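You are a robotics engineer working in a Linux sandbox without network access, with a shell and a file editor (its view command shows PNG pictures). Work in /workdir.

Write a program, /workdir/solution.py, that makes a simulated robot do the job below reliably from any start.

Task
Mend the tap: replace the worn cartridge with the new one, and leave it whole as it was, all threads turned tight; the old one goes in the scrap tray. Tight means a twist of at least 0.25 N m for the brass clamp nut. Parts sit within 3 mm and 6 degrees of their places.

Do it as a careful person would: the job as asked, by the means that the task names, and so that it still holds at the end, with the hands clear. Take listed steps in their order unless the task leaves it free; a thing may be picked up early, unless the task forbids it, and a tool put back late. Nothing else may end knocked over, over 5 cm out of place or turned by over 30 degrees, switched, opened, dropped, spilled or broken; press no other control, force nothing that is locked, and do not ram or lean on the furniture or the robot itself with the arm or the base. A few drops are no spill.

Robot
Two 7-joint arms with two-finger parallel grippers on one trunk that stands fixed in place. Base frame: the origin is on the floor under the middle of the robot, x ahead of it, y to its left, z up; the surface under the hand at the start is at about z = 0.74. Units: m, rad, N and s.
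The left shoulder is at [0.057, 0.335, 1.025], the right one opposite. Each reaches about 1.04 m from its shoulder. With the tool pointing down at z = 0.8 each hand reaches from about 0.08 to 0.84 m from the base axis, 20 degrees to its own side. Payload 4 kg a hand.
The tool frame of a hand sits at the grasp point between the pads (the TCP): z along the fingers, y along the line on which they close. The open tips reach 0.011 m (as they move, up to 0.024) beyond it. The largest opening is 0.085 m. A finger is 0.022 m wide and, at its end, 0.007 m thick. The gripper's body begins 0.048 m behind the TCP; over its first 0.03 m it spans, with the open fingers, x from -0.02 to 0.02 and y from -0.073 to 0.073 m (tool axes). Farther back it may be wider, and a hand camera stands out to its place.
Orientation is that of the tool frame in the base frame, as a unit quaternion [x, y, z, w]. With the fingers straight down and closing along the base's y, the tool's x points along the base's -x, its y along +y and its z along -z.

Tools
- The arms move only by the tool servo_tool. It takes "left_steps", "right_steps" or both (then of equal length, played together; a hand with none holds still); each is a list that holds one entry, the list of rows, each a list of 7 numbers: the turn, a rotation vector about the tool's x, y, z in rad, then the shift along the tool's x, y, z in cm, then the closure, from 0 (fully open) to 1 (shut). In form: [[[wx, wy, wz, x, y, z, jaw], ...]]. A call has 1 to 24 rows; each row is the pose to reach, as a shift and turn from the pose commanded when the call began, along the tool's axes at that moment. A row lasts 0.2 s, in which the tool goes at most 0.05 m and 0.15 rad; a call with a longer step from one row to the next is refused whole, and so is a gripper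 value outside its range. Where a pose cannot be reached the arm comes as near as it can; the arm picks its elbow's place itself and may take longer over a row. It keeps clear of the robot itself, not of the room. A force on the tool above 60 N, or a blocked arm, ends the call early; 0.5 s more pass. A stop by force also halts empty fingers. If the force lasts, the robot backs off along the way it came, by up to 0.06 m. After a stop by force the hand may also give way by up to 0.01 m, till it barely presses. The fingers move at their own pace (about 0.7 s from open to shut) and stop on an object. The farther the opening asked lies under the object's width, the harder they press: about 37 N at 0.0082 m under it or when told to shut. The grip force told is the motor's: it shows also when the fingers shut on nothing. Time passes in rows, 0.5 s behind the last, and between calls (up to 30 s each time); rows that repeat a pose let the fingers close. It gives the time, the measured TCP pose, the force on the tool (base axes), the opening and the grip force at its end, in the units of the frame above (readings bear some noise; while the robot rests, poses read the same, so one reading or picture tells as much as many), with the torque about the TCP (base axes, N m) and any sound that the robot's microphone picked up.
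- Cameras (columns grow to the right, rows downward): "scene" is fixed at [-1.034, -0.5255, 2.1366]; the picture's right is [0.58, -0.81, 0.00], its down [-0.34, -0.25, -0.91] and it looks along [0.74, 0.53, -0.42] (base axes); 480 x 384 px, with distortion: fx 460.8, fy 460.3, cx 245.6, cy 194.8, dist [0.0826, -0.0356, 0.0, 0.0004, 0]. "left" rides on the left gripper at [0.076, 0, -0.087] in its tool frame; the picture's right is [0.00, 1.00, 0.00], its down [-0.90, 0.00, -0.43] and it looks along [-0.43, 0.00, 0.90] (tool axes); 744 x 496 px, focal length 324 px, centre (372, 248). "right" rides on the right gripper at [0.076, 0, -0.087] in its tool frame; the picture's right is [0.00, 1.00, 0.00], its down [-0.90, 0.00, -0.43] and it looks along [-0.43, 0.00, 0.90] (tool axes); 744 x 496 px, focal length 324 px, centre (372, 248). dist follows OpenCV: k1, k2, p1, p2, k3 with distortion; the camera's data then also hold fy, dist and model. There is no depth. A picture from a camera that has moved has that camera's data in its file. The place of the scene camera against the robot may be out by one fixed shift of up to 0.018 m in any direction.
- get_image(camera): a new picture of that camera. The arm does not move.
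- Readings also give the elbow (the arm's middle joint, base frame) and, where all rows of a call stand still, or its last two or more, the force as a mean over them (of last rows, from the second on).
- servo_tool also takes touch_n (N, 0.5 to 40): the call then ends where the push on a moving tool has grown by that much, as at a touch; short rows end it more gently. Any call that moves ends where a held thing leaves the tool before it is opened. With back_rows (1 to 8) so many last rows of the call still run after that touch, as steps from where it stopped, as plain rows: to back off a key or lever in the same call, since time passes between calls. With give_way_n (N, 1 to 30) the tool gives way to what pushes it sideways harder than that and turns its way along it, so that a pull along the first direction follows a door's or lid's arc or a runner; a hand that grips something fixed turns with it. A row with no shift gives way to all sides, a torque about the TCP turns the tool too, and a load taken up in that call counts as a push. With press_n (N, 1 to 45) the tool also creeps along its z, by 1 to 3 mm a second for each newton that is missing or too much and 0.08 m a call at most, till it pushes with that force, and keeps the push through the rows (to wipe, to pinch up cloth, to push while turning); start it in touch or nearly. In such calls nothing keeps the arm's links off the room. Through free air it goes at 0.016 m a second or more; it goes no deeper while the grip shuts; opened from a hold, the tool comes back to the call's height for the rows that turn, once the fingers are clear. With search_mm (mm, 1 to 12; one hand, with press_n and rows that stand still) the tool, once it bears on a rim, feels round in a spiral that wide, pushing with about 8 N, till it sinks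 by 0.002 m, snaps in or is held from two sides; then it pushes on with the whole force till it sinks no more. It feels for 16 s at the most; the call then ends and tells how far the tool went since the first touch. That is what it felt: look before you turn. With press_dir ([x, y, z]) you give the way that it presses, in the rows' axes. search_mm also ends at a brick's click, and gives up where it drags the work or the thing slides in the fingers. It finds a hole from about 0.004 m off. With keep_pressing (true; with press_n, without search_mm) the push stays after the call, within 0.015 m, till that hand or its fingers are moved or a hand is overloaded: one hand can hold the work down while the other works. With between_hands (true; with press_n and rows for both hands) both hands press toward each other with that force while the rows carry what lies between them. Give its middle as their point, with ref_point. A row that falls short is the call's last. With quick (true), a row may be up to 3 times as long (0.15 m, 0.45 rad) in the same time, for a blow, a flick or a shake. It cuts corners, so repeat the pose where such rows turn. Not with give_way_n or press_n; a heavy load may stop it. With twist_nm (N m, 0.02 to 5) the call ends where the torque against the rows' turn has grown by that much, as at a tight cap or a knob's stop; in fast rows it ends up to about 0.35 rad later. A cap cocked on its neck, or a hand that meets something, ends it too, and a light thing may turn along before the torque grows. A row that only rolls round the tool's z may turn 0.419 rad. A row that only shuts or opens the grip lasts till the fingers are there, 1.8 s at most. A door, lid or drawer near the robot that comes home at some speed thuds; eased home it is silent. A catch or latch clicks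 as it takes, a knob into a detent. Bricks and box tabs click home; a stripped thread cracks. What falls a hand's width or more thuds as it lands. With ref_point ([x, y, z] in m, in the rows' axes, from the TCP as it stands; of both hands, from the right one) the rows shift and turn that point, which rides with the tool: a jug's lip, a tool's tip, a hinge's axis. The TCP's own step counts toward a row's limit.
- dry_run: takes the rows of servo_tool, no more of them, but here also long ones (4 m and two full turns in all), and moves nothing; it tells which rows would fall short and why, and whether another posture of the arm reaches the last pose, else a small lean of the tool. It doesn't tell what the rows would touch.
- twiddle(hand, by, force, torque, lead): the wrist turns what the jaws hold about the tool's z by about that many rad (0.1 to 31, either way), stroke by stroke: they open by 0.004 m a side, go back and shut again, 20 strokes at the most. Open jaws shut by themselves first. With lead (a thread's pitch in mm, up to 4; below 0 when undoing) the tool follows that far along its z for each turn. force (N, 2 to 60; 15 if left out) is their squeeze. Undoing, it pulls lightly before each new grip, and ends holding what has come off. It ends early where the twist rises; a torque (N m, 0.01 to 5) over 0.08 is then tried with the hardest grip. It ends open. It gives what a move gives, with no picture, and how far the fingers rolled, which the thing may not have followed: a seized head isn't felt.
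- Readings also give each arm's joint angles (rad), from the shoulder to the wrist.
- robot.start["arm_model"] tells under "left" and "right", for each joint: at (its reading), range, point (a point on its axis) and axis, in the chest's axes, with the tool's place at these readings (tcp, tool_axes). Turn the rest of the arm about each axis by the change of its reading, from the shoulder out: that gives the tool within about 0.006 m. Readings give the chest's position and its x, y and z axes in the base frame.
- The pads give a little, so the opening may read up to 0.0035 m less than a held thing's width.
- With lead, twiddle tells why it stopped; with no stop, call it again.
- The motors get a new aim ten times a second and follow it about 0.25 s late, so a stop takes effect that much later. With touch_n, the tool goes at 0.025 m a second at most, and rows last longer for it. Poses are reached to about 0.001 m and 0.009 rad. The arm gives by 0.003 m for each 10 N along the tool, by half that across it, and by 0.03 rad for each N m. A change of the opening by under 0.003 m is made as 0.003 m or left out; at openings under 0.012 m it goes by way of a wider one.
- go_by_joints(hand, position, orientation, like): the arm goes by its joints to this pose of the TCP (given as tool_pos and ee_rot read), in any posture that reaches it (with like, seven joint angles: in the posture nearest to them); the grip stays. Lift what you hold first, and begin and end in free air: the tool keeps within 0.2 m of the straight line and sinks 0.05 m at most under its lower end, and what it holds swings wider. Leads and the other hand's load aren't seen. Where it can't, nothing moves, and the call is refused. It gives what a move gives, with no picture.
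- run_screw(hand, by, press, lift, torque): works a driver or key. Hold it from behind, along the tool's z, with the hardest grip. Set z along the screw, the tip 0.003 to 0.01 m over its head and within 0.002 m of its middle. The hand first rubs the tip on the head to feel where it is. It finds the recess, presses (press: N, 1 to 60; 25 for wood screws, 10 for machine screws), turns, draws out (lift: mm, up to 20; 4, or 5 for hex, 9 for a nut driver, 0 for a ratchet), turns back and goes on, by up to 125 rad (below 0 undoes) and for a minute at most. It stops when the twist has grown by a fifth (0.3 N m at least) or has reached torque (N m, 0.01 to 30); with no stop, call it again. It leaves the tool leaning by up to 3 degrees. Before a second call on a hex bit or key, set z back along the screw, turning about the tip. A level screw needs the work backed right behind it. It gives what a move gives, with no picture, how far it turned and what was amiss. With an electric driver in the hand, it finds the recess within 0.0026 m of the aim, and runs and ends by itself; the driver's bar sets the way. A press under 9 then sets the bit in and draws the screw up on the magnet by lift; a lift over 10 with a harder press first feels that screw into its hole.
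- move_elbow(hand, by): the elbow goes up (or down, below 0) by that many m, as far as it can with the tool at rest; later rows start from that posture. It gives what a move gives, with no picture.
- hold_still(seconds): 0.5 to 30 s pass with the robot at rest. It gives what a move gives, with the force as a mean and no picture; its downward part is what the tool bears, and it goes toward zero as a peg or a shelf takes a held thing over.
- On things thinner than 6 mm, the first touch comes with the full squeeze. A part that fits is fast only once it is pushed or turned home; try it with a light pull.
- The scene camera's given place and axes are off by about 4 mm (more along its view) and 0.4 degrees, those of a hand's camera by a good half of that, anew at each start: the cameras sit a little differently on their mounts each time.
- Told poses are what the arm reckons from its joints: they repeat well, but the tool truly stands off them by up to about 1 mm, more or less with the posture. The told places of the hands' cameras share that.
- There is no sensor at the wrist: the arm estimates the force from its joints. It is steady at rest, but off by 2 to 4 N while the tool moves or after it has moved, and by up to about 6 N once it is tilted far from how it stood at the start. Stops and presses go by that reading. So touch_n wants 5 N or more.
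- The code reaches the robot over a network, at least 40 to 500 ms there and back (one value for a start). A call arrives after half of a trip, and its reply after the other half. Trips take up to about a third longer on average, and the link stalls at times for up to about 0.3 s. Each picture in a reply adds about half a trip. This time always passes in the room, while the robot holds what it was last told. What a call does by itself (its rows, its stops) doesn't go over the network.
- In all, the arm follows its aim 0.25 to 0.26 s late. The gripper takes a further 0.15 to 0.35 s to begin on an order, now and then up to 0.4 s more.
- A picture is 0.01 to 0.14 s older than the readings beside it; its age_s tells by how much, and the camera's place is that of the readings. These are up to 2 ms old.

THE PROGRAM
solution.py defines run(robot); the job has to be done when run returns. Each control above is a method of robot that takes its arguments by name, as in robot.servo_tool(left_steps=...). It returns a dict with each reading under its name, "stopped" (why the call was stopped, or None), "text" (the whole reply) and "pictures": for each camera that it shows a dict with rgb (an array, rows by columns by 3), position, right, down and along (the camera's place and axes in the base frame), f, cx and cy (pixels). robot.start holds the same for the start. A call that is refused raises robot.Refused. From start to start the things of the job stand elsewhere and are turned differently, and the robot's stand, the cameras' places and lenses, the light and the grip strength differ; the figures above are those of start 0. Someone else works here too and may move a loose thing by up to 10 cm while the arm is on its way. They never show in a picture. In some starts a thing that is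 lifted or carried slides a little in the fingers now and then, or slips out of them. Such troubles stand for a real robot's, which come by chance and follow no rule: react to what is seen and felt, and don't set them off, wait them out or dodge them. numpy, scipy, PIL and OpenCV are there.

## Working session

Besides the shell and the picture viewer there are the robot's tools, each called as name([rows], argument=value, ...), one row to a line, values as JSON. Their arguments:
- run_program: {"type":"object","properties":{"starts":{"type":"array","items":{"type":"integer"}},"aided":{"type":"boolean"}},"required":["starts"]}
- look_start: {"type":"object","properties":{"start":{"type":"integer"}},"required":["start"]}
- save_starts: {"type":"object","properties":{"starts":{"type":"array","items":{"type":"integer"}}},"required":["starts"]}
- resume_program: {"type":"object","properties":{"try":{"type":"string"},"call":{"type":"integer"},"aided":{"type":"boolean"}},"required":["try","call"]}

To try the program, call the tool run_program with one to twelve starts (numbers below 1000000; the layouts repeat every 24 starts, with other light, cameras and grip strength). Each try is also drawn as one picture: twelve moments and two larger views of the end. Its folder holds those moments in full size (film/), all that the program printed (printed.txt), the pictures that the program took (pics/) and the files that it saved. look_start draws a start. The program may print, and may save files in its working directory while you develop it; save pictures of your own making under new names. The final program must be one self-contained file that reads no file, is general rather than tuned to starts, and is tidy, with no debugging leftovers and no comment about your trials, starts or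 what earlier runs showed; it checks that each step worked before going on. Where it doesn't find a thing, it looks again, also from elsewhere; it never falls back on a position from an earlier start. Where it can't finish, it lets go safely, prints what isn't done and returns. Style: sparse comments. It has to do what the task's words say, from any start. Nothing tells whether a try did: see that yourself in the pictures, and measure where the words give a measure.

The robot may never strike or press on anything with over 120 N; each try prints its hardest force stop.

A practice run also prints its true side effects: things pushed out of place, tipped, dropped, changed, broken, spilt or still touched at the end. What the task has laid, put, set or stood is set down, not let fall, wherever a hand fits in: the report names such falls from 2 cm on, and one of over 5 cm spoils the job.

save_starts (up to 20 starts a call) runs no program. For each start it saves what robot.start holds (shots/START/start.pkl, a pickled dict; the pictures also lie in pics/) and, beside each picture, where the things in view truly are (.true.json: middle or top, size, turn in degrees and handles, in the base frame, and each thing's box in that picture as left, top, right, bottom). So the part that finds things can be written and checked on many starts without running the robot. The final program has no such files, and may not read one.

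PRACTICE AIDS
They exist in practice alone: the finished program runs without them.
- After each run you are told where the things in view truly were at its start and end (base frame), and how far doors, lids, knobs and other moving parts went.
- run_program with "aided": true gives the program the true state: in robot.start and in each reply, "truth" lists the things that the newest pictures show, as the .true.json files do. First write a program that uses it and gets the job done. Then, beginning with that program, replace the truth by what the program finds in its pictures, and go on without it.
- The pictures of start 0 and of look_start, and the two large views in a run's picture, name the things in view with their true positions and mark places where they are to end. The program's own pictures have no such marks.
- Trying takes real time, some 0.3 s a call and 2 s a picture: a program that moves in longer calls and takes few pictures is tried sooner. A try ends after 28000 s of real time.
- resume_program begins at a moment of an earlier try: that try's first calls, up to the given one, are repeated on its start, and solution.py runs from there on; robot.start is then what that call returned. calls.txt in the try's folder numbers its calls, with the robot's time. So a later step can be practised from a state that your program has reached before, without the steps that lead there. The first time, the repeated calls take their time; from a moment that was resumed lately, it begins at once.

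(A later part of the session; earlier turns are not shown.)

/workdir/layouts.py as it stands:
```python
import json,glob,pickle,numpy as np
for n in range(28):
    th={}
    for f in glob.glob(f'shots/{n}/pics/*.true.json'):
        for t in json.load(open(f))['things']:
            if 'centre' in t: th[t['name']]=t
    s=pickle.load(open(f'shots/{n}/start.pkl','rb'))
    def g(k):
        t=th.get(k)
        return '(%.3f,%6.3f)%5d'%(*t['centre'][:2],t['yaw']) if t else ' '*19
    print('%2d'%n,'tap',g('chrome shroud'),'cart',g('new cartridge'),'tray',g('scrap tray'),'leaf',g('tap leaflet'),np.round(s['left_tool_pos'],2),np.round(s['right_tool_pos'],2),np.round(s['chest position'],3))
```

```bash
cd /workdir && cat src/4_job.py
```

```text
class Job:
    def __init__(self, robot):
        self.link = Link(robot)
        self.arms = [Arm(self.link, side) for side in ("left", "right")]
        self.arm = self.worker = self.arms[0]
        self.eyes = Eyes(robot.start)
        self.lever = Part("lever", 0.022, 0.035, 0.150, Grasp(0.026, 0.044, 0.064))
        self.shroud = Part("shroud", 0.027, 0.040, 0.110, Grasp(0.032, 0.054, 0.076))
        self.nut = Part("nut", 0.024, 0.029, 0.1205, Grasp(0.025, 0.048, 0.068))
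        self.ring = Part("ring", 0.0176, 0.005, 0.130, Grasp(0.0215, 0.035, 0.045))
        self.worn = Part("worn cartridge", 0.0175, 0.073, 0.094, NECK)
        self.new = Part("new cartridge", 0.0175, 0.073, 0.094, STEM, place="table")
        self.parts = [self.lever, self.shroud, self.nut, self.ring, self.worn, self.new]
        self.tap_xy = self.tap_yaw = self.tray = self.leaflet = None
        self.tap_rise = 0.0
        self.grasp = None

    @property
    def held(self):
        return self.arm.loaded

    @held.setter
    def held(self, part):
        self.arm.loaded = part

    # Obstacles and paths

    def blocks(self, ignore=()):
        blocks = [block for block in (self.tray, self.leaflet) if block is not None]
        if self.tap_xy is not None and "tap" not in ignore:
            top = max([BODY_TOP] + [p.seat + p.height for p in self.parts if p.place == "tap"])
            spout = self.tap_xy + 0.045 * heading(self.tap_yaw)
            blocks += [Block(self.tap_xy, top, 0.027),
                       Block(self.tap_xy, 0.014, 0.0, self.tap_yaw, (0.045, 0.06)),
                       Block(spout, 0.09, 0.016, self.tap_yaw, (0.045, 0.0))]
            if self.lever.place == "tap":
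                blocks.append(Block(spout, BUTTON_TOP, 0.01, self.tap_yaw, (0.05, 0.0)))
        for part in self.parts:
            if part.place in ("table", "tray") and part.name not in ignore:
                blocks.append(Block(part.xy, part.height + TRAY_FLOOR, part.radius))
                if part is self.lever:
                    blocks.append(Block(part.xy + 0.05 * heading(part.yaw), 0.037, 0.01, part.yaw, (0.045, 0.0)))
        return blocks

    def outline(self, facing, lean):
        """The hand and what it holds, as offsets from the TCP."""
        points = frame(facing, lean).apply(hand_points(self.arm.opening))
        if self.held:
            rim = [np.append(self.held.radius * heading(a), -self.grasp.rise) for a in np.arange(8) * np.pi / 4]
            if self.held is self.lever:
                along = heading(facing + self.lever.yaw - self.lever.facing)
                rim += [np.append(r * along, 0.01 - self.grasp.rise) for r in (0.04, 0.06, 0.08, 0.1)]
            points = np.vstack([points, rim])
        return points

    def clear_height(self, pos, facing, lean):
        """The lowest TCP height at which the hand passes over everything at this place."""
        offsets = self.outline(facing, lean)
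        points = pos + offsets
        floor = np.full(len(points), TABLE + 0.015)
        for block in self.blocks():
            near = block.distance(points) < 0.025
            floor[near] = np.maximum(floor, block.height(points, 0.02) + 0.008)[near]
        return (floor - offsets[:, 2]).max()

    def travel(self, pos, facing, lean=0.0):
        """Goes up, over whatever is in the way and down to the pose."""
        arm = self.arm
        facing = arm.azimuth(pos) + arm.roll(pos, facing)
        across = [(arm.aim, arm.facing, arm.lean)] + arm.path(pos, facing, lean, step=0.03, turn=0.12)
        heights = np.array([max(pose[0][2], self.clear_height(*pose)) for pose in across])
        heights = np.minimum(np.maximum.accumulate(heights), np.maximum.accumulate(heights[::-1])[::-1])
        for k in range(1, len(heights)):
            heights[k] = max(heights[k], heights[k - 1] - 0.03)
            heights[-k - 1] = max(heights[-k - 1], heights[-k] - 0.03)
        across = [(np.append(p[:2], z), f, l) for (p, f, l), z in zip(across, heights)]
        rise = [(p, *across[0][1:]) for p in steps_between(arm.aim, across[0][0])]
        sink = [(p, facing, lean) for p in steps_between(across[-1][0], pos)]
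        self.expect_no_stop(arm.play(rise + across[1:] + sink))
        arm.trust_measurement(0.3)
        arm.keep_elbow_up()

    def expect_no_stop(self, stop):
        if self.held and not self.holding():
            raise Lost(f"the {self.held.name} left the fingers")
        if stop:
            raise Failure(stop)

    def holding(self):
        return abs(self.arm.width - self.grasp.width) < 0.0035 and self.arm.read("grasp_force") > 8

    def use(self, arm):
        if arm is not self.arm:
            self.withdraw()
            self.arm = arm

    def withdraw(self):
        arm = self.arm
        self.travel(at([0.38, np.copysign(0.42, arm.shoulder[1])], 0.42), 0.0)

    def clearance(self, pos, facing, lean, opening, ignore):
        points = pos + frame(facing, lean).apply(hand_points(opening))
        points = np.vstack([points, points + 0.02 * UP, points + 0.04 * UP])
        return min(block.gap(points).min() for block in self.blocks(ignore))

    def free_spot(self, arms, facing=0.0, tail=None, near=None):
        """A bare place on the table that the arms reach well, with room for the fingers."""
        spots = self.eyes.bare_spots()
        blocks = self.blocks()
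        room = np.min([block.distance(spots) for block in blocks], axis=0)
        if tail is not None:
            for length in (0.05, 0.1):
                ends = spots + length * heading(tail)
                room = np.minimum(room, np.min([block.distance(ends) for block in blocks], axis=0) + 0.02)
        points = np.column_stack([spots, np.full(len(spots), TABLE + 0.12)])
        spare = np.min([arm.spare_reach(points) for arm in arms], axis=0)
        near = self.tap_xy if near is None else near
        score = (5 * np.minimum(room, 0.085) + 2 * np.minimum(spare, 0.11) - np.linalg.norm(spots - near, axis=1))
        score[(room < 0.055) | (spare < 0.02) | (spare > 0.36)] = -np.inf
        if not np.isfinite(score.max()):
            raise Failure("no free place on the table")
        return spots[score.argmax()]

    # Picking up and setting down

    def grasp_pos(self, xy, foot, grasp, facing, lean):
        return at(xy - 0.01 * np.sin(lean) * heading(facing), foot + grasp.rise + 0.011 * np.sin(lean))

    def hover_rise(self, part, grasp):
        return max(part.height + 0.035 - grasp.rise, 0.03)

    def plan_grasp(self, arm, part, grasp, facings, leans=(0.0,)):
        """The best of these facings and leans for taking a part off the table, or None."""
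        options = []
        for lean in leans:
            for rank, facing in enumerate(facings):
                pos = self.grasp_pos(part.xy, 0.0, grasp, facing, lean)
                if (abs(arm.roll(pos, facing)) < 2.4
                        and arm.spare_reach(pos + self.hover_rise(part, grasp) * UP, facing, lean) > 0.012):
                    room = self.clearance(pos, facing, lean, grasp.opening, (part.name,))
                    if room > 0.004:
                        options.append((min(room, 0.015) - 0.0001 * rank - 0.02 * lean, facing, lean))
        return max(options)[1:] if options else None

    def close_on(self, part, grasp):
        arm = self.arm
        if part is self.ring:
            arm.set_opening(0.037)
        arm.set_opening(max(grasp.width - (0.009 if part is self.ring else 0.014), 0.0))
        self.grasp = grasp
        if not self.holding():
            arm.move(rest=3)
        if not self.holding():
            width = arm.width
            arm.set_opening(grasp.opening)
            raise Failure(f"the fingers closed to {width * 1000:.0f} mm, not on the {part.name}")
        self.held = part
        part.facing = arm.facing

    def lower_to(self, pos, touch=6):
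        """Goes straight down and tells whether something was touched on the way."""
        stop = self.arm.move(pos, step=0.02, touch_n=touch)
        if stop and "force on the tool changed" in stop:
            self.arm.aim = np.append(pos[:2], self.arm.pos[2])
            self.arm.command = (self.arm.aim, frame(self.arm.facing, self.arm.lean))
            return True
        self.expect_no_stop(stop)
        return False

    def lift(self, distance, step=0.02):
        self.expect_no_stop(self.arm.move(self.arm.aim + distance * UP, step=step))

    def round_facings(self, arm, part):
        return [part.facing] + [arm.azimuth(part.xy) + turn for turn in np.array([0, 1, -1, 2, -2, 3, -3, 4, -4, 5, -5]) * 0.4]

    def facings_for(self, arm, part, grasp):
        if part is self.lever:
            return [part.yaw + self.lever_turn]
        if grasp is STEM:
            return sorted([part.yaw, part.yaw + np.pi], key=lambda facing: abs(arm.roll(part.xy, facing)))
        return self.round_facings(arm, part)

    def pick(self, part, grasp, facing, lean):
        arm = self.arm
        arm.opening = grasp.opening
        pos = self.grasp_pos(part.xy, 0.0, grasp, facing, lean)
        self.travel(pos + self.hover_rise(part, grasp) * UP, facing, lean)
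        before = part.xy
        self.eyes.refine(arm, part)
        if np.linalg.norm(part.xy - before) > 0.015:
            raise Failure(f"the {part.name} has been moved")
        if part is self.lever or grasp is STEM:
            facing = arm.facing + wrap(part.yaw - arm.facing, np.pi)
        pos = self.grasp_pos(part.xy, 0.0, grasp, arm.facing, lean)
        arm.move(np.append(pos[:2], arm.aim[2]), arm.facing + wrap(facing - arm.facing))
        arm.settle()
        if part is self.ring:
            self.lower_to(pos - 0.006 * UP)
        elif self.lower_to(pos, touch=8):
            self.lift(0.04)
            raise Failure(f"the fingers came down on something beside the {part.name}")
        self.close_on(part, grasp)
        part.place = "hand"
        self.lift(0.025)

    def set_down(self, xy, facing, lean=0.0, floor=0.0):
        arm, part, grasp = self.arm, self.held, self.grasp
        pos = self.grasp_pos(xy, floor, grasp, facing, lean)
        self.travel(pos + 0.018 * UP, facing, lean)
        self.lower_to(pos - 0.012 * UP)
        self.held = None
        arm.set_opening(grasp.opening)
        part.xy, part.place = xy, "table"
        part.yaw += arm.facing - part.facing
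        part.facing = arm.facing
        self.lift(self.hover_rise(part, grasp))

    def park(self):
        part = self.held
        tail = part.yaw if part is self.lever else None
        self.set_down(self.free_spot([self.arm], tail=tail), self.tap_facing)

    def shift(self, part, receiver):
        """Moves a part that `receiver` can't take as it stands to a place where it can."""
        grasp = BARREL if part in (self.new, self.worn) else part.grasp
        for arm in sorted(self.arms, key=lambda arm: arm is not receiver):
            facings = [part.yaw, part.yaw + np.pi] if part is self.lever else self.round_facings(arm, part)
            plan = self.plan_grasp(arm, part, grasp, facings, (0.0,) if part is self.ring else (0.0, 0.15, 0.3, 0.42))
            if plan:
                break
        else:
            raise Failure(f"the {part.name} is out of reach")
        self.use(arm)
        self.pick(part, grasp, *plan)
        spot = self.free_spot([arm, receiver], near=part.xy)
        self.set_down(spot, arm.azimuth(spot), plan[1])

    def fetch(self, part):
        """Takes a part off the table with the working hand, ready for the tap."""
        for _ in range(3):
            plan = self.plan_grasp(self.worker, part, part.grasp, self.facings_for(self.worker, part, part.grasp))
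            if plan:
                self.use(self.worker)
                return self.pick(part, part.grasp, *plan)
            self.shift(part, self.worker)
        raise Failure(f"the {part.name} can't be gripped")

    # Work at the tap

    def on_tap(self, height):
        return at(self.tap_xy, height + self.tap_rise)

    def over_tap(self, facing=None):
        top = max([BODY_TOP] + [p.seat + p.height for p in self.parts if p.place == "tap"])
        below = self.grasp.rise if self.held else tip_length(self.arm.opening)
        self.travel(self.on_tap(top + below + 0.009), self.tap_facing if facing is None else facing)
        self.arm.settle()

    def grip_on_tap(self, part, seat=None, facing=None):
        self.arm.opening = part.grasp.opening
        self.over_tap(facing)
        if self.lower_to(self.on_tap((seat or part.seat) + part.grasp.rise), touch=8):
            self.lift(0.02)
            raise Failure(f"the fingers came down on the {part.name}")
        self.close_on(part, part.grasp)

    def draw_out(self, part):
        top = BODY_TOP if part is self.worn else STEM_TOP
        self.expect_no_stop(self.arm.move(self.on_tap(top + part.grasp.rise + 0.009), step=0.008))
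        if self.arm.push < -8:
            raise Failure(f"the {part.name} did not come off")
        part.place = "hand"

    def take_off(self, part):
        self.grip_on_tap(part)
        self.draw_out(part)
        self.park()

    def touch_top(self, height, opening):
        """Rests the finger tips on a part of the tap and returns how much higher it is than expected."""
        self.arm.opening = opening
        self.over_tap()
        level = self.on_tap(height + tip_length(opening))
        if not self.lower_to(level - 0.006 * UP):
            raise Failure("the finger tips found nothing to rest on")
        return self.arm.pos[2] - level[2]

    def take_off_shroud(self):
        self.tap_rise += self.touch_top(self.shroud.seat + self.shroud.height, 0.033)
        self.lift(0.01)
        self.take_off(self.shroud)

    def turn_nut(self, angle, bias, **options):
        """Turns the gripped nut (counter-clockwise above 0), pulling or pushing by `bias`."""
        arm = self.arm
        start, facing = arm.aim, arm.facing
        turns = np.linspace(0, angle, int(np.ceil(abs(angle) / 0.14)) + 1)[1:]
        stop = arm.play([(start + (bias + THREAD_LEAD * t) * UP, facing + t, 0.0) for t in turns], **options)
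        return arm.facing - facing, stop

    def regrip_nut(self, facing, height):
        arm = self.arm
        arm.move(np.append(self.tap_xy, arm.pos[2]))
        self.held = None
        arm.set_opening(0.06)
        arm.move(self.on_tap(height + self.nut.grasp.rise))
        arm.move(facing=facing, turn=0.3)
        arm.keep_elbow_up()
        self.close_on(self.nut, self.nut.grasp)

    def take_off_nut(self):
        arm, stroke = self.arm, 2.75
        start = arm.azimuth(self.tap_xy) - stroke / 2
        tight = self.nut.seat - THREAD_LEAD * THREAD_ANGLE
        self.grip_on_tap(self.nut, tight, start)
        for count in range(1, 14):
            low = arm.pos[2]
            self.expect_no_stop(self.turn_nut(stroke, 0.003)[1])
            if arm.pos[2] - low > THREAD_LEAD * stroke + 0.0013:
                self.lift(0.004, step=0.004)
                if arm.pos[2] - low > 0.005:
                    break
            self.regrip_nut(start, min(tight + THREAD_LEAD * stroke * count, self.nut.seat))
        else:
            raise Failure("the nut did not come loose")
        self.draw_out(self.nut)
        self.park()

    def scrap_worn(self):
        self.grip_on_tap(self.worn)
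        self.draw_out(self.worn)
        goal = at(self.tray.xy, 0.12)
        if self.arm.spare_reach(goal) > 0.012:
            self.set_down(self.tray.xy, self.arm.azimuth(goal), floor=TRAY_FLOOR)
        else:
            arm = max(self.arms, key=lambda arm: arm.spare_reach(goal))
            self.set_down(self.free_spot([self.arm, arm], near=self.tray.xy), self.tap_facing)
            self.use(arm)
            lean = next(lean for lean in (0.0, 0.15, 0.3, 0.42) if arm.spare_reach(goal, arm.azimuth(goal), lean) > 0.012)
            self.pick(self.worn, BARREL, *self.plan_grasp(arm, self.worn, BARREL, self.round_facings(arm, self.worn), (lean,)))
            self.set_down(self.tray.xy, arm.azimuth(goal), lean, TRAY_FLOOR)
        self.worn.place = "tray"

    def slide_on(self, part, free_to, facing=None):
        """Lowers the held part into the tap; it has to get within `free_to` of its seat untouched."""
        if facing is None:
            facing = part.facing + self.tap_yaw - part.yaw
            if abs(self.arm.roll(self.tap_xy, facing)) > 1.7:
                facing += np.pi
        self.over_tap(facing)
        seated = self.on_tap(part.seat + self.grasp.rise)
        self.lower_to(seated - 0.004 * UP, touch=7)
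        short = self.arm.pos[2] - seated[2]
        if short > free_to:
            raise Failure(f"the {part.name} stopped {short * 1000:.0f} mm short of its seat")
        return seated

    def release_on_tap(self, part):
        self.arm.move(np.append(self.tap_xy, self.arm.pos[2]))
        self.held, part.place = None, "tap"
        self.arm.set_opening(part.grasp.opening)

    def press(self, limit):
        """Pushes down step by step until a snap is heard or the force reaches the limit."""
        arm = self.arm
        for _ in range(14):
            arm.move(arm.aim - 0.004 * UP, step=0.002, rest=2)
            if "snap" in arm.sounds:
                return True
            if arm.push > limit:
                break
        return False

    def fit_cartridge(self):
        self.fetch(self.new)
        seated = self.slide_on(self.new, 0.026)
        self.press(24)
        if self.arm.pos[2] - seated[2] > 0.002:
            raise Failure("the cartridge did not go home")
        self.release_on_tap(self.new)

    def fit_ring(self):
        self.fetch(self.ring)
        self.slide_on(self.ring, 0.004)
        self.release_on_tap(self.ring)

    def tighten(self, idle):
        """Creeps on after a rise in the twist; tells the angle turned and whether the rise was real."""
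        arm, firm = self.arm, 0
        for count in range(1, 9):
            arm.move(facing=arm.facing - 0.05, rest=2)
            firm += arm.twist - idle > 0.42
            if firm == 2 or (count >= 5 and not firm):
                break
        return 0.05 * count, firm == 2

    def fit_nut(self):
        self.fetch(self.nut)
        arm, stroke = self.arm, 2.6
        start = arm.azimuth(self.tap_xy) + stroke / 2
        self.slide_on(self.nut, 0.003, start)
        self.nut.place = "tap"
        total, idle = 0.0, []
        for count in range(14):
            turned, stop = self.turn_nut(-stroke, -0.002 if count == 0 else -0.0005, twist_nm=0.3)
            total -= turned
            if not stop:
                idle.append(arm.twist)
            else:
                turned, tight = self.tighten(np.median(idle or [0.0]))
                total += turned
                if tight:
                    break
            self.regrip_nut(start, self.nut.seat - THREAD_LEAD * min(total, THREAD_ANGLE))
        else:
            raise Failure("the nut did not get tight")
        print('nut', total - THREAD_ANGLE, idle)
        self.release_on_tap(self.nut)

    def fit_snap(self, part, top, opening):
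        self.fetch(part)
        self.slide_on(part, 0.004)
        self.release_on_tap(part)
        self.touch_top(part.seat + top, opening)
        snapped = self.press(48)
        self.arm.move(self.on_tap(part.seat + top + 0.035), step=0.01)
        if not snapped:
            raise Failure(f"the {part.name} did not snap home")

    def look_around(self):
        pictures = []
        for self.arm in self.arms:
            pos = at([0.55, np.copysign(0.2, self.arm.shoulder[1])], 0.46)
            self.travel(pos, 0.0, 0.44)
            pictures.append(self.arm.picture())
        self.eyes.survey(self, pictures)
        self.worker = max(self.arms, key=lambda arm: arm.spare_reach(self.on_tap(0.2)))
        self.arm = self.arms[self.worker is self.arms[0]]
        self.use(self.worker)
        azimuth = self.arm.azimuth(self.tap_xy)
        self.tap_facing = azimuth + wrap(self.tap_yaw - azimuth, np.pi)
        pictures = []
        for turn in (-1.5, 1.5, 0.0):
            self.travel(self.on_tap(0.215), self.tap_facing + turn)
            pictures.append((self.arm.picture(), self.arm.pos, self.arm.rot))
        self.eyes.calibrate(self, pictures)
        self.tap_facing = azimuth + wrap(self.tap_yaw - azimuth, np.pi)
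        for part in self.parts[:-1]:
            part.yaw = self.tap_yaw
        self.lever_turn = self.tap_facing - self.tap_yaw

    def steps(self):
        return [("find the tap", self.look_around),
                ("take off the lever", lambda: self.take_off(self.lever)),
                ("take off the shroud", self.take_off_shroud),
                ("take off the nut", self.take_off_nut),
                ("take off the ring", lambda: self.take_off(self.ring)),
                ("scrap the worn cartridge", self.scrap_worn),
                ("fit the new cartridge", self.fit_cartridge),
                ("fit the ring", self.fit_ring),
                ("fit the nut", self.fit_nut),
                ("fit the shroud", lambda: self.fit_snap(self.shroud, 0.040, 0.033)),
                ("fit the lever", lambda: self.fit_snap(self.lever, 0.024, 0.023)),
                ("withdraw", self.withdraw)]


def steps_between(start, end, step=0.03):
    count = int(np.ceil(np.linalg.norm(end - start) / step - 0.01))
    return [start + (end - start) * (k + 1) / count for k in range(count)]


def run(robot):
    job = Job(robot)
    for name, step in job.steps():
        try:
            step()
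        except (Failure, robot.Refused) as trouble:
            print(f"Could not {name}: {trouble}")
            return
```

```bash
cd /workdir && cat src/aid.py
```

```text
# ---------------------------------------------------------------- dev only
import pickle
LOG = open('log.txt', 'w', buffering=1)
TRUTH = {}
NAMES = {'lever': 'tap lever', 'shroud': 'chrome shroud', 'nut': 'brass clamp nut', 'ring': 'ring', 'worn cartridge': 'worn cartridge', 'new cartridge': 'new cartridge'}
STATE = dict(n=0, job=None, step='')
def take(reply):
    seen = {}
    for t in reply.get('truth') or []:
        if 'centre' in t:
            old = TRUTH.get(t['name']); job = STATE['job']
            held = job and job.held and NAMES[job.held.name] or '-'
            if old and held not in t['name'] and 'button' not in t['name'] and (np.abs(np.subtract(old['centre'], t['centre'])).max() > 0.003 or abs(old['tilt'] - t['tilt']) > 3):
                print('   ** changed', tline(old), '->', tline(t), file=LOG)
            TRUTH[t['name']] = seen[t['name']] = t
    return seen
def tget(name):
    return next((t for k, t in TRUTH.items() if name in k), None)
def tline(t):
    return t and f"|{t['name'][-6:]} {t['centre'][0]*1000:.0f} {t['centre'][1]*1000:.0f} z{t['foot_top_z'][0]*1000:.0f} y{t['yaw']:.0f} t{t['tilt']}"
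_call = Link.call
def call(self, tool, **a):
    r = _call(self, tool, **a)
    seen = take(r)
    job = STATE['job']
    import traceback
    who = '/'.join(f.name for f in traceback.extract_stack()[-6:-1] if f.name not in ('play', 'move', '<lambda>', 'run', '_run'))
    h = job.arm.side
    ex = [l for l in r['text'].split('\n') if not l.startswith(('left_', 'right_', 'clock', 'chest', 'left joints', 'right joints', 'stopped in'))]
    held = job.held and next((t for k, t in seen.items() if NAMES[job.held.name] in k), None)
    R = Rotation.from_quat(r[h + '_ee_rot']).apply([1, 0, 0])
    if held:
        Rt = Rotation.from_quat(r[h + '_ee_rot'])
        c = next((t for k, t in seen.items() if 'button' in k), held) if job.held.name == 'lever' else held
        rel = Rt.inv().apply(np.subtract(c['centre'], r[h + '_tool_pos'])) * 1000
        prev = STATE.get('rel')
        if prev is not None and prev[0] == held['name'] and (np.abs(prev[1] - rel).max() > 2.2 or abs(prev[2] - held['tilt']) > 2):
            print('   ** slid', held['name'], np.round(prev[1], 1), prev[2], '->', np.round(rel, 1), held['tilt'], file=LOG)
        STATE['rel'] = (held['name'], rel, held['tilt'])
    else: STATE['rel'] = None
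    stop = (r['stopped'] or '').split('): ')[-1][:30].replace('the force on the tool changed ', 'TOUCH')
    ex = [l[:40] for l in ex if tool != 'move_elbow' or 'reach' not in l]
    P = ' '.join(f'{v*1000:.1f}' for v in r[h+'_tool_pos']); F = ' '.join(f'{v:.0f}' for v in r[h+'_wrist_force'])
    print(f"{r['clock']:.0f} {who[-24:]} {h[0]} {P} f{np.arctan2(R[1],R[0]):.3f} F {F} T{r[h+'_ft_torque'][2]} w{r[h+'_width']*1000:.1f} g{r[h+'_grasp_force']:.0f} e{job.arm.elbow_lean():.1f}", stop, *ex, tline(held) or '', file=LOG)
    return r
Link.call = call
def picture(self):
    r = self.link.robot.get_image(camera=self.side)
    seen = take(r)
    p = r['pictures'][self.side]
    job = STATE['job']
    import traceback
    who = traceback.extract_stack()[-2].name
    name = f"p{STATE['n']:02d}"; STATE['n'] += 1
    meta = dict(pic={k: v for k, v in p.items() if k != 'rgb'}, truth=seen, pos=self.pos, quat=self.rot.as_quat(), side=self.side, step=STATE['step'], who=who, held=job.held and job.held.name, opening=self.opening, width=self.width, note=STATE.pop('note', None))
    pickle.dump(meta, open(name + '.pkl', 'wb')); cv2.imwrite(name + '.png', p['rgb'][..., ::-1])
    print('   pic', name, who, meta['note'], file=LOG)
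    return p
Arm.picture = picture

class Eyes:
    def __init__(self, start): take(start)
    def bare_spots(self):
        return np.array([(x, y) for x in np.arange(0.3, 0.85, 0.01) for y in np.arange(-0.5, 0.5, 0.01)])
    def survey(self, job, pictures):
        for t in TRUTH.values(): print(tline(t), file=LOG)
        t = tget('shroud'); job.tap_xy = np.array(t['centre'][:2]); job.tap_yaw = np.radians(t['yaw'] - 90)
        t = tget('tray'); job.tray = Block(np.array(t['centre'][:2]), TRAY_RIM, 0, np.radians(t['yaw']), (0.065, 0.05))
        t = tget('leaflet')
        if t: job.leaflet = Block(np.array(t['centre'][:2]), 0.265, 0, np.radians(t['yaw'] - 90), (0.097, 0.21), 1.5)
        t = tget('new cart'); job.new.xy = np.array(t['centre'][:2]); job.new.yaw = np.radians(t['yaw'] - 90)
    def calibrate(self, job, pictures): pass
    def refine(self, arm, part):
        STATE['note'] = part.name
        arm.picture()
        t = tget(NAMES[part.name])
        print('   refine', part.xy, tline(t), file=LOG)
        part.xy = np.array(t['centre'][:2])
        if part.name in ('lever', 'new cartridge'): part.yaw = np.radians(t['yaw'] - 90)
        if part.name == 'lever': part.xy = np.array(tget('button')['centre'][:2])

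_over = Job.over_tap
def over(self, facing=None):
    _over(self, facing)
    STATE['note'] = 'over'; self.arm.picture()
Job.over_tap = over
_close = Job.close_on
def close(self, part, grasp):
    _close(self, part, grasp)
    if part.name != 'nut' or part.place == 'table':
        STATE['note'] = 'gripped'; self.arm.picture()
Job.close_on = close

def run(robot):
    job = STATE['job'] = Job(robot)
    for name, step in job.steps():
        STATE['step'] = name
        print('==', name, file=LOG)
        for k in range(2):
            try:
                step(); break
            except (Failure, robot.Refused) as trouble:
                print(f"Could not {name}: {trouble}"); print(f"!! Could not {name}: {trouble}", file=LOG)
                if 'moved' in str(trouble) and k == 0: continue
                job.link.call('hold_still', seconds=2); job.arm.picture()
                for t in TRUTH.values(): print(tline(t), file=LOG)
                return
    print('done')
```

```bash
cd /workdir && ls runs | tail -20 && awk '/== fit the nut/,/== fit the shroud/' runs/029_start6/log.txt | tail -60 | cut -c1-170
```

```text
023_start1
024_start1
025_start1
026_start1
027_start1
028_start0
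028_start1
028_start2
029_start10
029_start11
029_start12
029_start13
029_start14
029_start3
029_start4
029_start5
029_start6
029_start7
029_start8
029_start9
333 fit_nut/regrip_nut l 645.3 249.9 886.6 f1.159 F -1 1 -0 T-0.22 w60.1 g0 e0.7  
336 regrip_nut/keep_elbow_up l 645.0 250.1 886.7 f1.158 F -2 2 1 T-0.2 w60.1 g0 e0.2  
337 ose/close_on/set_opening l 644.8 250.0 886.6 f1.158 F -2 2 1 T-0.22 w48.5 g51 e0.2  
345 module>/fit_nut/turn_nut l 644.8 250.0 886.2 f-1.436 F -0 0 4 T-0.1 w48.5 g50 e0.3  |mp nut 645 250 z859 y-11 t0
346 fit_nut/regrip_nut l 644.8 250.0 886.2 f-1.436 F 0 0 2 T-0.17 w48.5 g51 e0.3  |mp nut 645 250 z859 y-11 t0
347 t/regrip_nut/set_opening l 644.8 250.0 886.2 f-1.434 F 0 0 1 T-0.14 w60.1 g0 e0.3  
348 fit_nut/regrip_nut l 644.8 250.0 886.2 f-1.434 F 0 0 1 T-0.13 w60.1 g0 e0.3  
351 fit_nut/regrip_nut l 645.4 249.8 886.2 f1.167 F -0 2 1 T-0.29 w60.1 g0 e0.7  
354 regrip_nut/keep_elbow_up l 645.0 249.8 886.4 f1.160 F -0 2 0 T-0.21 w60.1 g0 e0.2  
355 ose/close_on/set_opening l 645.0 250.0 885.5 f1.160 F -0 2 1 T-0.18 w47.5 g50 e0.2  
362 module>/fit_nut/turn_nut l 644.9 250.3 885.1 f-1.439 F -0 2 5 T-0.06 w47.5 g51 e0.3  |mp nut 645 250 z859 y-160 t0
362 fit_nut/regrip_nut l 644.9 250.3 885.1 f-1.436 F 0 2 2 T-0.11 w47.5 g51 e0.3  |mp nut 645 250 z859 y-160 t0
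364 t/regrip_nut/set_opening l 644.9 250.3 885.0 f-1.436 F 0 2 2 T-0.08 w60.7 g0 e0.3  
365 fit_nut/regrip_nut l 644.9 250.3 885.1 f-1.436 F 0 2 2 T-0.09 w60.7 g0 e0.3  
368 fit_nut/regrip_nut l 645.1 250.5 885.6 f1.169 F 0 1 0 T-0.23 w60.7 g0 e0.7  
370 regrip_nut/keep_elbow_up l 645.2 250.1 885.4 f1.162 F -1 2 0 T-0.14 w60.7 g0 e0.2  
372 ose/close_on/set_opening l 645.0 250.1 885.3 f1.162 F -1 2 1 T-0.13 w48.5 g51 e0.2  
377 module>/fit_nut/turn_nut l 644.8 250.1 884.8 f-1.439 F 2 2 3 T-0.27 w48.5 g51 e0.3  |mp nut 645 250 z858 y51 t0
378 fit_nut/regrip_nut l 644.9 250.1 884.7 f-1.439 F 2 2 2 T-0.23 w48.5 g51 e0.3  |mp nut 645 250 z858 y51 t0
379 t/regrip_nut/set_opening l 644.8 250.1 884.7 f-1.436 F 1 2 2 T-0.24 w60.4 g0 e0.3  
380 fit_nut/regrip_nut l 644.9 250.0 884.8 f-1.436 F 1 2 2 T-0.23 w60.4 g0 e0.3  
383 fit_nut/regrip_nut l 644.8 249.4 883.7 f1.160 F 0 2 0 T-0.24 w60.4 g0 e0.7  
386 regrip_nut/keep_elbow_up l 644.8 250.1 884.7 f1.159 F 1 1 -2 T-0.17 w60.4 g0 e0.1  
388 ose/close_on/set_opening l 644.8 250.0 885.1 f1.158 F 1 2 2 T-0.19 w47.9 g51 e0.1  
393 module>/fit_nut/turn_nut l 644.7 250.3 884.6 f-1.439 F -2 1 6 T-0.3 w47.9 g51 e0.3  |mp nut 645 250 z857 y-97 t0
394 fit_nut/regrip_nut l 644.7 250.3 884.6 f-1.439 F -2 2 6 T-0.33 w47.9 g51 e0.3  |mp nut 645 250 z857 y-97 t0
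395 t/regrip_nut/set_opening l 644.7 250.3 884.4 f-1.439 F -1 1 2 T-0.2 w60.7 g0 e0.3  
396 fit_nut/regrip_nut l 644.9 250.4 883.7 f-1.439 F -1 1 1 T-0.14 w60.7 g0 e0.3  
399 fit_nut/regrip_nut l 645.0 250.1 884.0 f1.167 F -0 -0 1 T-0.08 w60.7 g0 e0.7  
401 regrip_nut/keep_elbow_up l 645.0 250.1 883.8 f1.162 F 0 1 1 T-0.19 w60.7 g0 e0.3  
403 ose/close_on/set_opening l 644.9 250.1 884.0 f1.162 F 0 1 1 T-0.18 w47.9 g51 e0.3  
409 module>/fit_nut/turn_nut l 644.8 250.3 883.4 f-1.439 F -2 3 5 T-0.17 w47.9 g50 e0.2  |mp nut 645 250 z857 y114 t0
410 fit_nut/regrip_nut l 644.8 250.3 883.4 f-1.439 F -1 3 3 T-0.2 w47.9 g51 e0.2  |mp nut 645 250 z857 y114 t0
412 t/regrip_nut/set_opening l 644.8 250.3 883.4 f-1.439 F -2 3 0 T-0.14 w60.1 g0 e0.2  
413 fit_nut/regrip_nut l 644.8 250.3 883.4 f-1.439 F -2 3 0 T-0.15 w60.1 g0 e0.2  
416 fit_nut/regrip_nut l 644.9 249.5 883.9 f1.160 F -1 2 1 T-0.22 w60.1 g0 e0.7  
418 regrip_nut/keep_elbow_up l 645.1 250.0 883.0 f1.160 F -0 2 -0 T-0.31 w60.1 g0 e0.2  
420 ose/close_on/set_opening l 644.8 250.0 883.0 f1.160 F 0 2 -0 T-0.32 w48.5 g51 e0.2  
427 module>/fit_nut/turn_nut l 644.9 250.2 882.8 f-1.031 F 1 1 -0 T-0.08 w48.5 g51 e0.2 the torque grew by the amount  |mp nut 645 250 z856 y-11 t0
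428 fit_nut/tighten l 644.9 250.2 882.8 f-1.077 F -2 2 1 T-0.02 w48.5 g51 e0.2  |mp nut 645 250 z856 y-14 t0
429 fit_nut/tighten l 644.9 250.3 882.8 f-1.127 F -1 1 1 T-0.13 w48.5 g51 e0.2  |mp nut 645 250 z856 y-17 t0
431 fit_nut/tighten l 644.9 250.3 882.8 f-1.175 F -0 0 0 T-0.17 w48.5 g51 e0.2  |mp nut 645 250 z856 y-19 t0
432 fit_nut/tighten l 644.9 250.3 882.8 f-1.223 F -0 2 -1 T-0.11 w48.5 g50 e0.2  |mp nut 645 250 z856 y-22 t0
434 fit_nut/tighten l 644.9 250.3 882.8 f-1.280 F 1 2 -1 T-0.08 w48.5 g51 e0.2  |mp nut 645 250 z856 y-25 t0
435 fit_nut/regrip_nut l 644.9 250.3 882.8 f-1.280 F 0 2 -0 T-0.13 w48.5 g51 e0.2  |mp nut 645 250 z856 y-25 t0
436 t/regrip_nut/set_opening l 644.9 250.3 882.9 f-1.280 F -1 2 -0 T-0.07 w60.4 g0 e0.2  
437 fit_nut/regrip_nut l 644.9 250.3 882.7 f-1.280 F -1 2 -0 T-0.06 w60.4 g0 e0.2  
440 fit_nut/regrip_nut l 644.8 249.9 882.2 f1.168 F -0 2 -0 T-0.26 w60.4 g0 e0.6  
442 regrip_nut/keep_elbow_up l 645.2 250.2 883.0 f1.162 F -1 1 -0 T-0.12 w60.4 g0 e0.2  
444 ose/close_on/set_opening l 645.0 250.3 883.1 f1.162 F -2 2 -0 T-0.11 w48.5 g50 e0.2  
446 module>/fit_nut/turn_nut l 645.4 250.6 882.9 f0.512 F -0 2 0 T-0.38 w48.5 g51 e0.1 the torque grew by the amount  |mp nut 645 250 z856 y-60 t0
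447 fit_nut/tighten l 645.4 250.6 882.9 f0.491 F -0 0 0 T0.29 w48.5 g50 e0.0  |mp nut 645 250 z856 y-60 t0
448 fit_nut/tighten l 645.4 250.6 882.9 f0.438 F -1 0 0 T0.27 w47.9 g51 e0.0  |mp nut 645 250 z856 y-60 t0
450 fit_nut/tighten l 645.5 250.6 882.9 f0.380 F -1 1 1 T0.04 w47.9 g51 e0.0  |mp nut 645 250 z856 y-60 t0
451 fit_nut/tighten l 645.6 250.6 882.9 f0.340 F 0 0 1 T0.11 w47.5 g50 e0.0  |mp nut 645 250 z856 y-61 t0
453 fit_nut/tighten l 645.4 250.5 882.9 f0.295 F -0 1 1 T0.24 w47.5 g51 e0.0  |mp nut 645 250 z856 y-62 t0
454 fit_nut/tighten l 645.5 250.5 882.9 f0.244 F 0 -0 1 T0.56 w47.5 g50 e0.0  |mp nut 645 250 z856 y-64 t0
455 fit_nut/release_on_tap l 645.5 250.5 882.9 f0.239 F 4 0 1 T0.36 w47.5 g51 e0.0  |mp nut 645 250 z856 y-64 t0
456 lease_on_tap/set_opening l 644.4 249.1 883.1 f0.224 F -0 1 -0 T-0.2 w68.6 g0 e0.0  
== fit the shroud
```

```bash
cd /workdir && python layouts.py | cut -c1-200; cat shots/0/pics/*left*.true.json | head -80; ls shots/0 shots/0/pics
```

```text
 0 tap (0.645, 0.150)  -90 cart (0.798, 0.062)   96 tray (0.548,-0.070) -124 leaf                     [0.4  0.22 1.12] [ 0.45 -0.11  1.09] [-0.    -0.     1.025]
 1 tap (0.645, 0.200)  -90 cart (0.434, 0.189)   77 tray (0.518,-0.040) -171 leaf                     [0.44 0.32 1.11] [ 0.37 -0.05  1.11] [ 0.    -0.     1.025]
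 2 tap (0.555,-0.100)   90 cart (0.480,-0.125)    8 tray (0.490, 0.088)  122 leaf (0.334,-0.265)   91 [0.44 0.14 1.14] [ 0.41 -0.21  1.11] [ 0.    -0.     1.025]
 3 tap (0.695, 0.150)  -90 cart (0.608, 0.054)  -75 tray (0.494, 0.024)  114 leaf                     [0.39 0.24 1.17] [ 0.45 -0.11  1.06] [ 0.    -0.     1.025]
 4 tap (0.645, 0.100)  -90 cart (0.550,-0.072)   67 tray                     leaf                     [0.42 0.18 1.14] [ 0.42 -0.19  1.13] [0.    0.    1.025]
 5 tap (0.645, 0.200)  -90 cart (0.615, 0.031)  174 tray                     leaf                     [0.45 0.3  1.1 ] [ 0.37 -0.06  1.16] [-0.     0.     1.025]
 6 tap (0.645, 0.250)  -90 cart (0.780, 0.204)  133 tray (0.528, 0.077)  116 leaf                     [0.37 0.27 1.18] [0.38 0.01 1.14] [0.    0.    1.025]
 7 tap (0.695, 0.250)  -90 cart (0.600, 0.126) -129 tray                     leaf                     [0.38 0.26 1.14] [ 0.45 -0.1   1.12] [-0.     0.     1.025]
 8 tap (0.695, 0.100)  -90 cart (0.724,-0.058)  179 tray                     leaf                     [0.41 0.2  1.13] [ 0.42 -0.19  1.14] [-0.    -0.     1.025]
 9 tap (0.645, 0.150)  -90 cart (0.632, 0.002)  -37 tray                     leaf                     [0.47 0.27 1.09] [ 0.37 -0.06  1.16] [0.    0.    1.025]
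10 tap (0.645, 0.050)  -90 cart (0.582,-0.196)  -72 tray                     leaf                     [0.44 0.13 1.14] [ 0.43 -0.15  1.12] [-0.    -0.     1.025]
11 tap (0.555,-0.100)   90 cart (0.457,-0.135) -127 tray (0.650, 0.119)   43 leaf (0.411,-0.428)   74 [0.45 0.12 1.12] [ 0.41 -0.22  1.11] [0.    0.    1.025]
12 tap (0.695, 0.150)  -90 cart (0.521, 0.185)  129 tray                     leaf                     [0.43 0.33 1.1 ] [ 0.36 -0.1   1.15] [ 0.    -0.     1.025]
13 tap (0.555,-0.100)   90 cart (0.461,-0.069)   91 tray (0.511, 0.110)  -49 leaf (0.325,-0.278)   90 [0.45 0.11 1.11] [ 0.41 -0.21  1.1 ] [0.    0.    1.025]
14 tap (0.695, 0.100)  -90 cart (0.559,-0.057)  154 tray                     leaf                     [0.41 0.2  1.13] [ 0.35 -0.13  1.17] [-0.    -0.     1.025]
15 tap (0.695, 0.150)  -90 cart (0.820, 0.099) -131 tray (0.615,-0.067)  -66 leaf                     [0.37 0.27 1.13] [ 0.44 -0.12  1.09] [0.    0.    1.025]
16 tap (0.645, 0.100)  -90 cart (0.513,-0.051)   92 tray (0.552,-0.263)  -67 leaf                     [0.41 0.21 1.14] [ 0.43 -0.16  1.11] [ 0.    -0.     1.025]
17 tap (0.645, 0.150)  -90 cart (0.525, 0.115) -153 tray (0.577,-0.105)  -12 leaf                     [0.43 0.33 1.1 ] [ 0.37 -0.08  1.14] [-0.     0.     1.025]
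18 tap (0.645, 0.150)  -90 cart (0.736,-0.114)  -95 tray (0.525,-0.037)   93 leaf                     [0.42 0.19 1.13] [ 0.43 -0.17  1.09] [-0.     0.     1.025]
19 tap (0.555,-0.100)   90 cart (0.438,-0.058) -110 tray (0.647, 0.061)   90 leaf (0.349,-0.319)   97 [0.43 0.17 1.12] [ 0.42 -0.19  1.16] [ 0.    -0.     1.025]
20 tap (0.645, 0.250)  -90 cart (0.757, 0.209)    3 tray (0.593, 0.038)  -65 leaf                     [0.43 0.34 1.11] [ 0.38 -0.01  1.06] [ 0.    -0.     1.025]
21 tap (0.645, 0.100)  -90 cart (0.568, 0.170)  177 tray (0.541,-0.092)  174 leaf                     [0.39 0.24 1.15] [ 0.44 -0.13  1.13] [-0.    -0.     1.025]
22 tap (0.645, 0.200)  -90 cart (0.665, 0.046)   78 tray                     leaf                     [0.47 0.27 1.09] [ 0.37 -0.07  1.14] [-0.     0.     1.025]
23 tap (0.645, 0.050)  -90 cart (0.584,-0.112) -146 tray                     leaf                     [0.43 0.17 1.09] [ 0.42 -0.2   1.15] [0.    0.    1.025]
24 tap (0.645, 0.150)  -90 cart (0.798, 0.062)   96 tray (0.548,-0.070) -124 leaf                     [0.39 0.24 1.16] [ 0.37 -0.08  1.14] [-0.    -0.     1.025]
25 tap (0.645, 0.200)  -90 cart (0.434, 0.189)   77 tray (0.518,-0.040) -171 leaf                     [0.37 0.28 1.16] [ 0.37 -0.04  1.12] [-0.    -0.     1.025]
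26 tap (0.555,-0.100)   90 cart (0.480,-0.125)    8 tray                     leaf (0.334,-0.265)   91 [0.36 0.1  1.19] [ 0.41 -0.22  1.14] [-0.     0.     1.025]
27 tap (0.695, 0.150)  -90 cart (0.608, 0.054)  -75 tray (0.494, 0.024)  114 leaf                     [0.4  0.22 1.17] [ 0.37 -0.08  1.17] [ 0.    -0.     1.025]
{"time_s": 0.0, "things": [{"name": "new cartridge", "centre": [0.798, 0.062, 0.777], "size": [0.035, 0.035, 0.073], "yaw": 96.0, "tilt": 0, "foot_top_z": [0.74, 0.813], "box": [276, 358, 299, 398]}, {"name": "chrome shroud", "centre": [0.645, 0.15, 0.87], "size": [0.054, 0.054, 0.04], "yaw": -90.0, "tilt": 0, "foot_top_z": [0.85, 0.89], "box": [298, 327, 341, 371]}, {"name": "tap lever", "centre": [0.606, 0.15, 0.908], "size": [0.044, 0.123, 0.035], "yaw": -90.0, "tilt": 0, "foot_top_z": [0.89, 0.926], "box": [298, 315, 335, 388]}, {"name": "hot and cold button", "centre": [0.645, 0.15, 0.92], "size": [0.018, 0.018, 0.011], "yaw": -90.0, "tilt": 0, "foot_top_z": [0.914, 0.925], "box": [307, 372, 322, 390]}, {"name": "scrap tray", "top": [0.548, -0.07, 0.744], "size": [0.124, 0.094], "yaw": -124.0}, {"name": "scrap tray", "centre": [0.548, -0.07, 0.754], "size": [0.13, 0.1, 0.028], "yaw": -124.0, "tilt": 0, "foot_top_z": [0.74, 0.768], "box": [131, 205, 237, 295]}]}shots/0:
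pics
start.pkl

shots/0/pics:
000_left.json
000_left.png
000_left.true.json
000_right.json
000_right.png
000_right.true.json
000_scene.json
000_scene.png
000_scene.true.json
```

```bash
cd /workdir && ls runs/029_start6 | grep -v '^p[0-9]' ; grep -n "44[0-9]\.\|45[0-9]\." runs/029_start6/calls.txt | cut -c1-150 | head -30; head -3 runs/029_start6/calls.txt | cut -c1-200; awk '/== fit the nut/,/== fit the shroud/' runs/029_start6/log.txt | head -30 | cut -c1-170
```

```text
calls.txt
film
film.png
log.txt
pics
printed.txt
solution.py
226:226 442.0 s move_elbow
227:227 443.5 s servo_tool
228:228 445.6 s servo_tool
229:229 447.0 s servo_tool
230:230 448.4 s servo_tool
231:231 449.9 s servo_tool
232:232 451.3 s servo_tool
233:233 452.7 s servo_tool
234:234 454.1 s servo_tool
235:235 455.1 s servo_tool
236:236 456.5 s servo_tool
237:237 459.3 s servo_tool
238:238 459.6 s get_image
1 4.7 s servo_tool
2 6.9 s servo_tool
3 7.2 s get_image
== fit the nut
308 it_nut/fetch/pick/travel l 459.2 210.0 804.0 f-0.004 F -1 0 2 T-0.08 w68.0 g0 e0.0  
   pic p23 refine nut
   refine [0.46 0.21] |mp nut 460 210 z740 y-139 t0
310 fit_nut/fetch/pick l 459.8 210.3 804.2 f-0.004 F -1 1 1 T-0.1 w68.0 g0 e0.0  
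312 fetch/pick/lower_to l 459.7 210.4 764.6 f-0.004 F -1 1 2 T-0.19 w68.0 g0 e0.0  
314 ose/close_on/set_opening l 460.1 210.4 765.5 f-0.004 F -1 1 3 T-0.16 w47.9 g50 e0.0  
   pic p24 close gripped
316 fetch/pick/lift l 459.1 210.8 789.7 f-0.004 F -0 2 1 T-0.14 w47.9 g51 e0.0  |mp nut 459 211 z764 y-140 t0
318 _on/over/over_tap/travel l 645.4 250.8 941.6 f1.155 F -0 2 -0 T-0.19 w47.9 g51 e0.2  |mp nut 646 251 z915 y-73 t1
   pic p25 over over
322 it_nut/slide_on/lower_to l 644.8 250.1 886.1 f1.162 F -2 3 6 T0.09 w47.9 g51 e0.2  |mp nut 645 250 z860 y-73 t0
327 module>/fit_nut/turn_nut l 644.7 250.3 885.6 f-1.439 F -3 2 9 T0.01 w47.9 g51 e0.3  |mp nut 645 250 z860 y138 t0
328 fit_nut/regrip_nut l 644.7 250.3 885.6 f-1.439 F -0 1 1 T0.02 w47.9 g51 e0.3  |mp nut 645 250 z860 y138 t0
329 t/regrip_nut/set_opening l 644.7 250.2 885.6 f-1.439 F -1 1 1 T-0.03 w60.1 g0 e0.3  
330 fit_nut/regrip_nut l 644.8 250.3 886.5 f-1.439 F -0 1 0 T-0.07 w60.1 g0 e0.3  
333 fit_nut/regrip_nut l 645.3 249.9 886.6 f1.159 F -1 1 -0 T-0.22 w60.1 g0 e0.7  
336 regrip_nut/keep_elbow_up l 645.0 250.1 886.7 f1.158 F -2 2 1 T-0.2 w60.1 g0 e0.2  
337 ose/close_on/set_opening l 644.8 250.0 886.6 f1.158 F -2 2 1 T-0.22 w48.5 g51 e0.2  
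345 module>/fit_nut/turn_nut l 644.8 250.0 886.2 f-1.436 F -0 0 4 T-0.1 w48.5 g50 e0.3  |mp nut 645 250 z859 y-11 t0
346 fit_nut/regrip_nut l 644.8 250.0 886.2 f-1.436 F 0 0 2 T-0.17 w48.5 g51 e0.3  |mp nut 645 250 z859 y-11 t0
347 t/regrip_nut/set_opening l 644.8 250.0 886.2 f-1.434 F 0 0 1 T-0.14 w60.1 g0 e0.3  
348 fit_nut/regrip_nut l 644.8 250.0 886.2 f-1.434 F 0 0 1 T-0.13 w60.1 g0 e0.3  
351 fit_nut/regrip_nut l 645.4 249.8 886.2 f1.167 F -0 2 1 T-0.29 w60.1 g0 e0.7  
354 regrip_nut/keep_elbow_up l 645.0 249.8 886.4 f1.160 F -0 2 0 T-0.21 w60.1 g0 e0.2  
355 ose/close_on/set_opening l 645.0 250.0 885.5 f1.160 F -0 2 1 T-0.18 w47.5 g50 e0.2  
362 module>/fit_nut/turn_nut l 644.9 250.3 885.1 f-1.439 F -0 2 5 T-0.06 w47.5 g51 e0.3  |mp nut 645 250 z859 y-160 t0
362 fit_nut/regrip_nut l 644.9 250.3 885.1 f-1.436 F 0 2 2 T-0.11 w47.5 g51 e0.3  |mp nut 645 250 z859 y-160 t0
364 t/regrip_nut/set_opening l 644.9 250.3 885.0 f-1.436 F 0 2 2 T-0.08 w60.7 g0 e0.3  
365 fit_nut/regrip_nut l 644.9 250.3 885.1 f-1.436 F 0 2 2 T-0.09 w60.7 g0 e0.3  
```

```bash
cd /workdir && cat > solution.py <<'EOF'
import numpy as np
from scipy.spatial.transform import Rotation
def run(robot):
    def show(r, tag=''):
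        n = [t for t in r.get('truth', []) if 'nut' in t['name']]
        R = Rotation.from_quat(r['left_ee_rot']).apply([1,0,0])
        ex = [l for l in r['text'].split('\n') if not l.startswith(('left', 'right', 'clock', 'chest'))]
        print(tag, f"{np.degrees(np.arctan2(R[1],R[0])):.1f}", r['left_ft_torque'][2], r['left_width'], r['left_grasp_force'], n and n[0]['yaw'], ex)
    jaw = 1 - 0.034/0.085
    show(robot.start)
    for k in range(24):
        r = robot.servo_tool(left_steps=[[[0,0,0.05,0,0,0,jaw]]*3]); show(r, k)
    for k in range(4):
        r = robot.servo_tool(left_steps=[[[0,0,0.05*(j+1),0,0,0,jaw] for j in range(6)]+[[0,0,0.3,0,0,0,jaw]]*2]); show(r, 'big')
    r = robot.servo_tool(left_steps=[[[0,0,0,0,0,0,0.25]]]); show(r, 'open')
    r = robot.hold_still(seconds=1); show(r, 'open')
EOF
```

```text
(no output)
```

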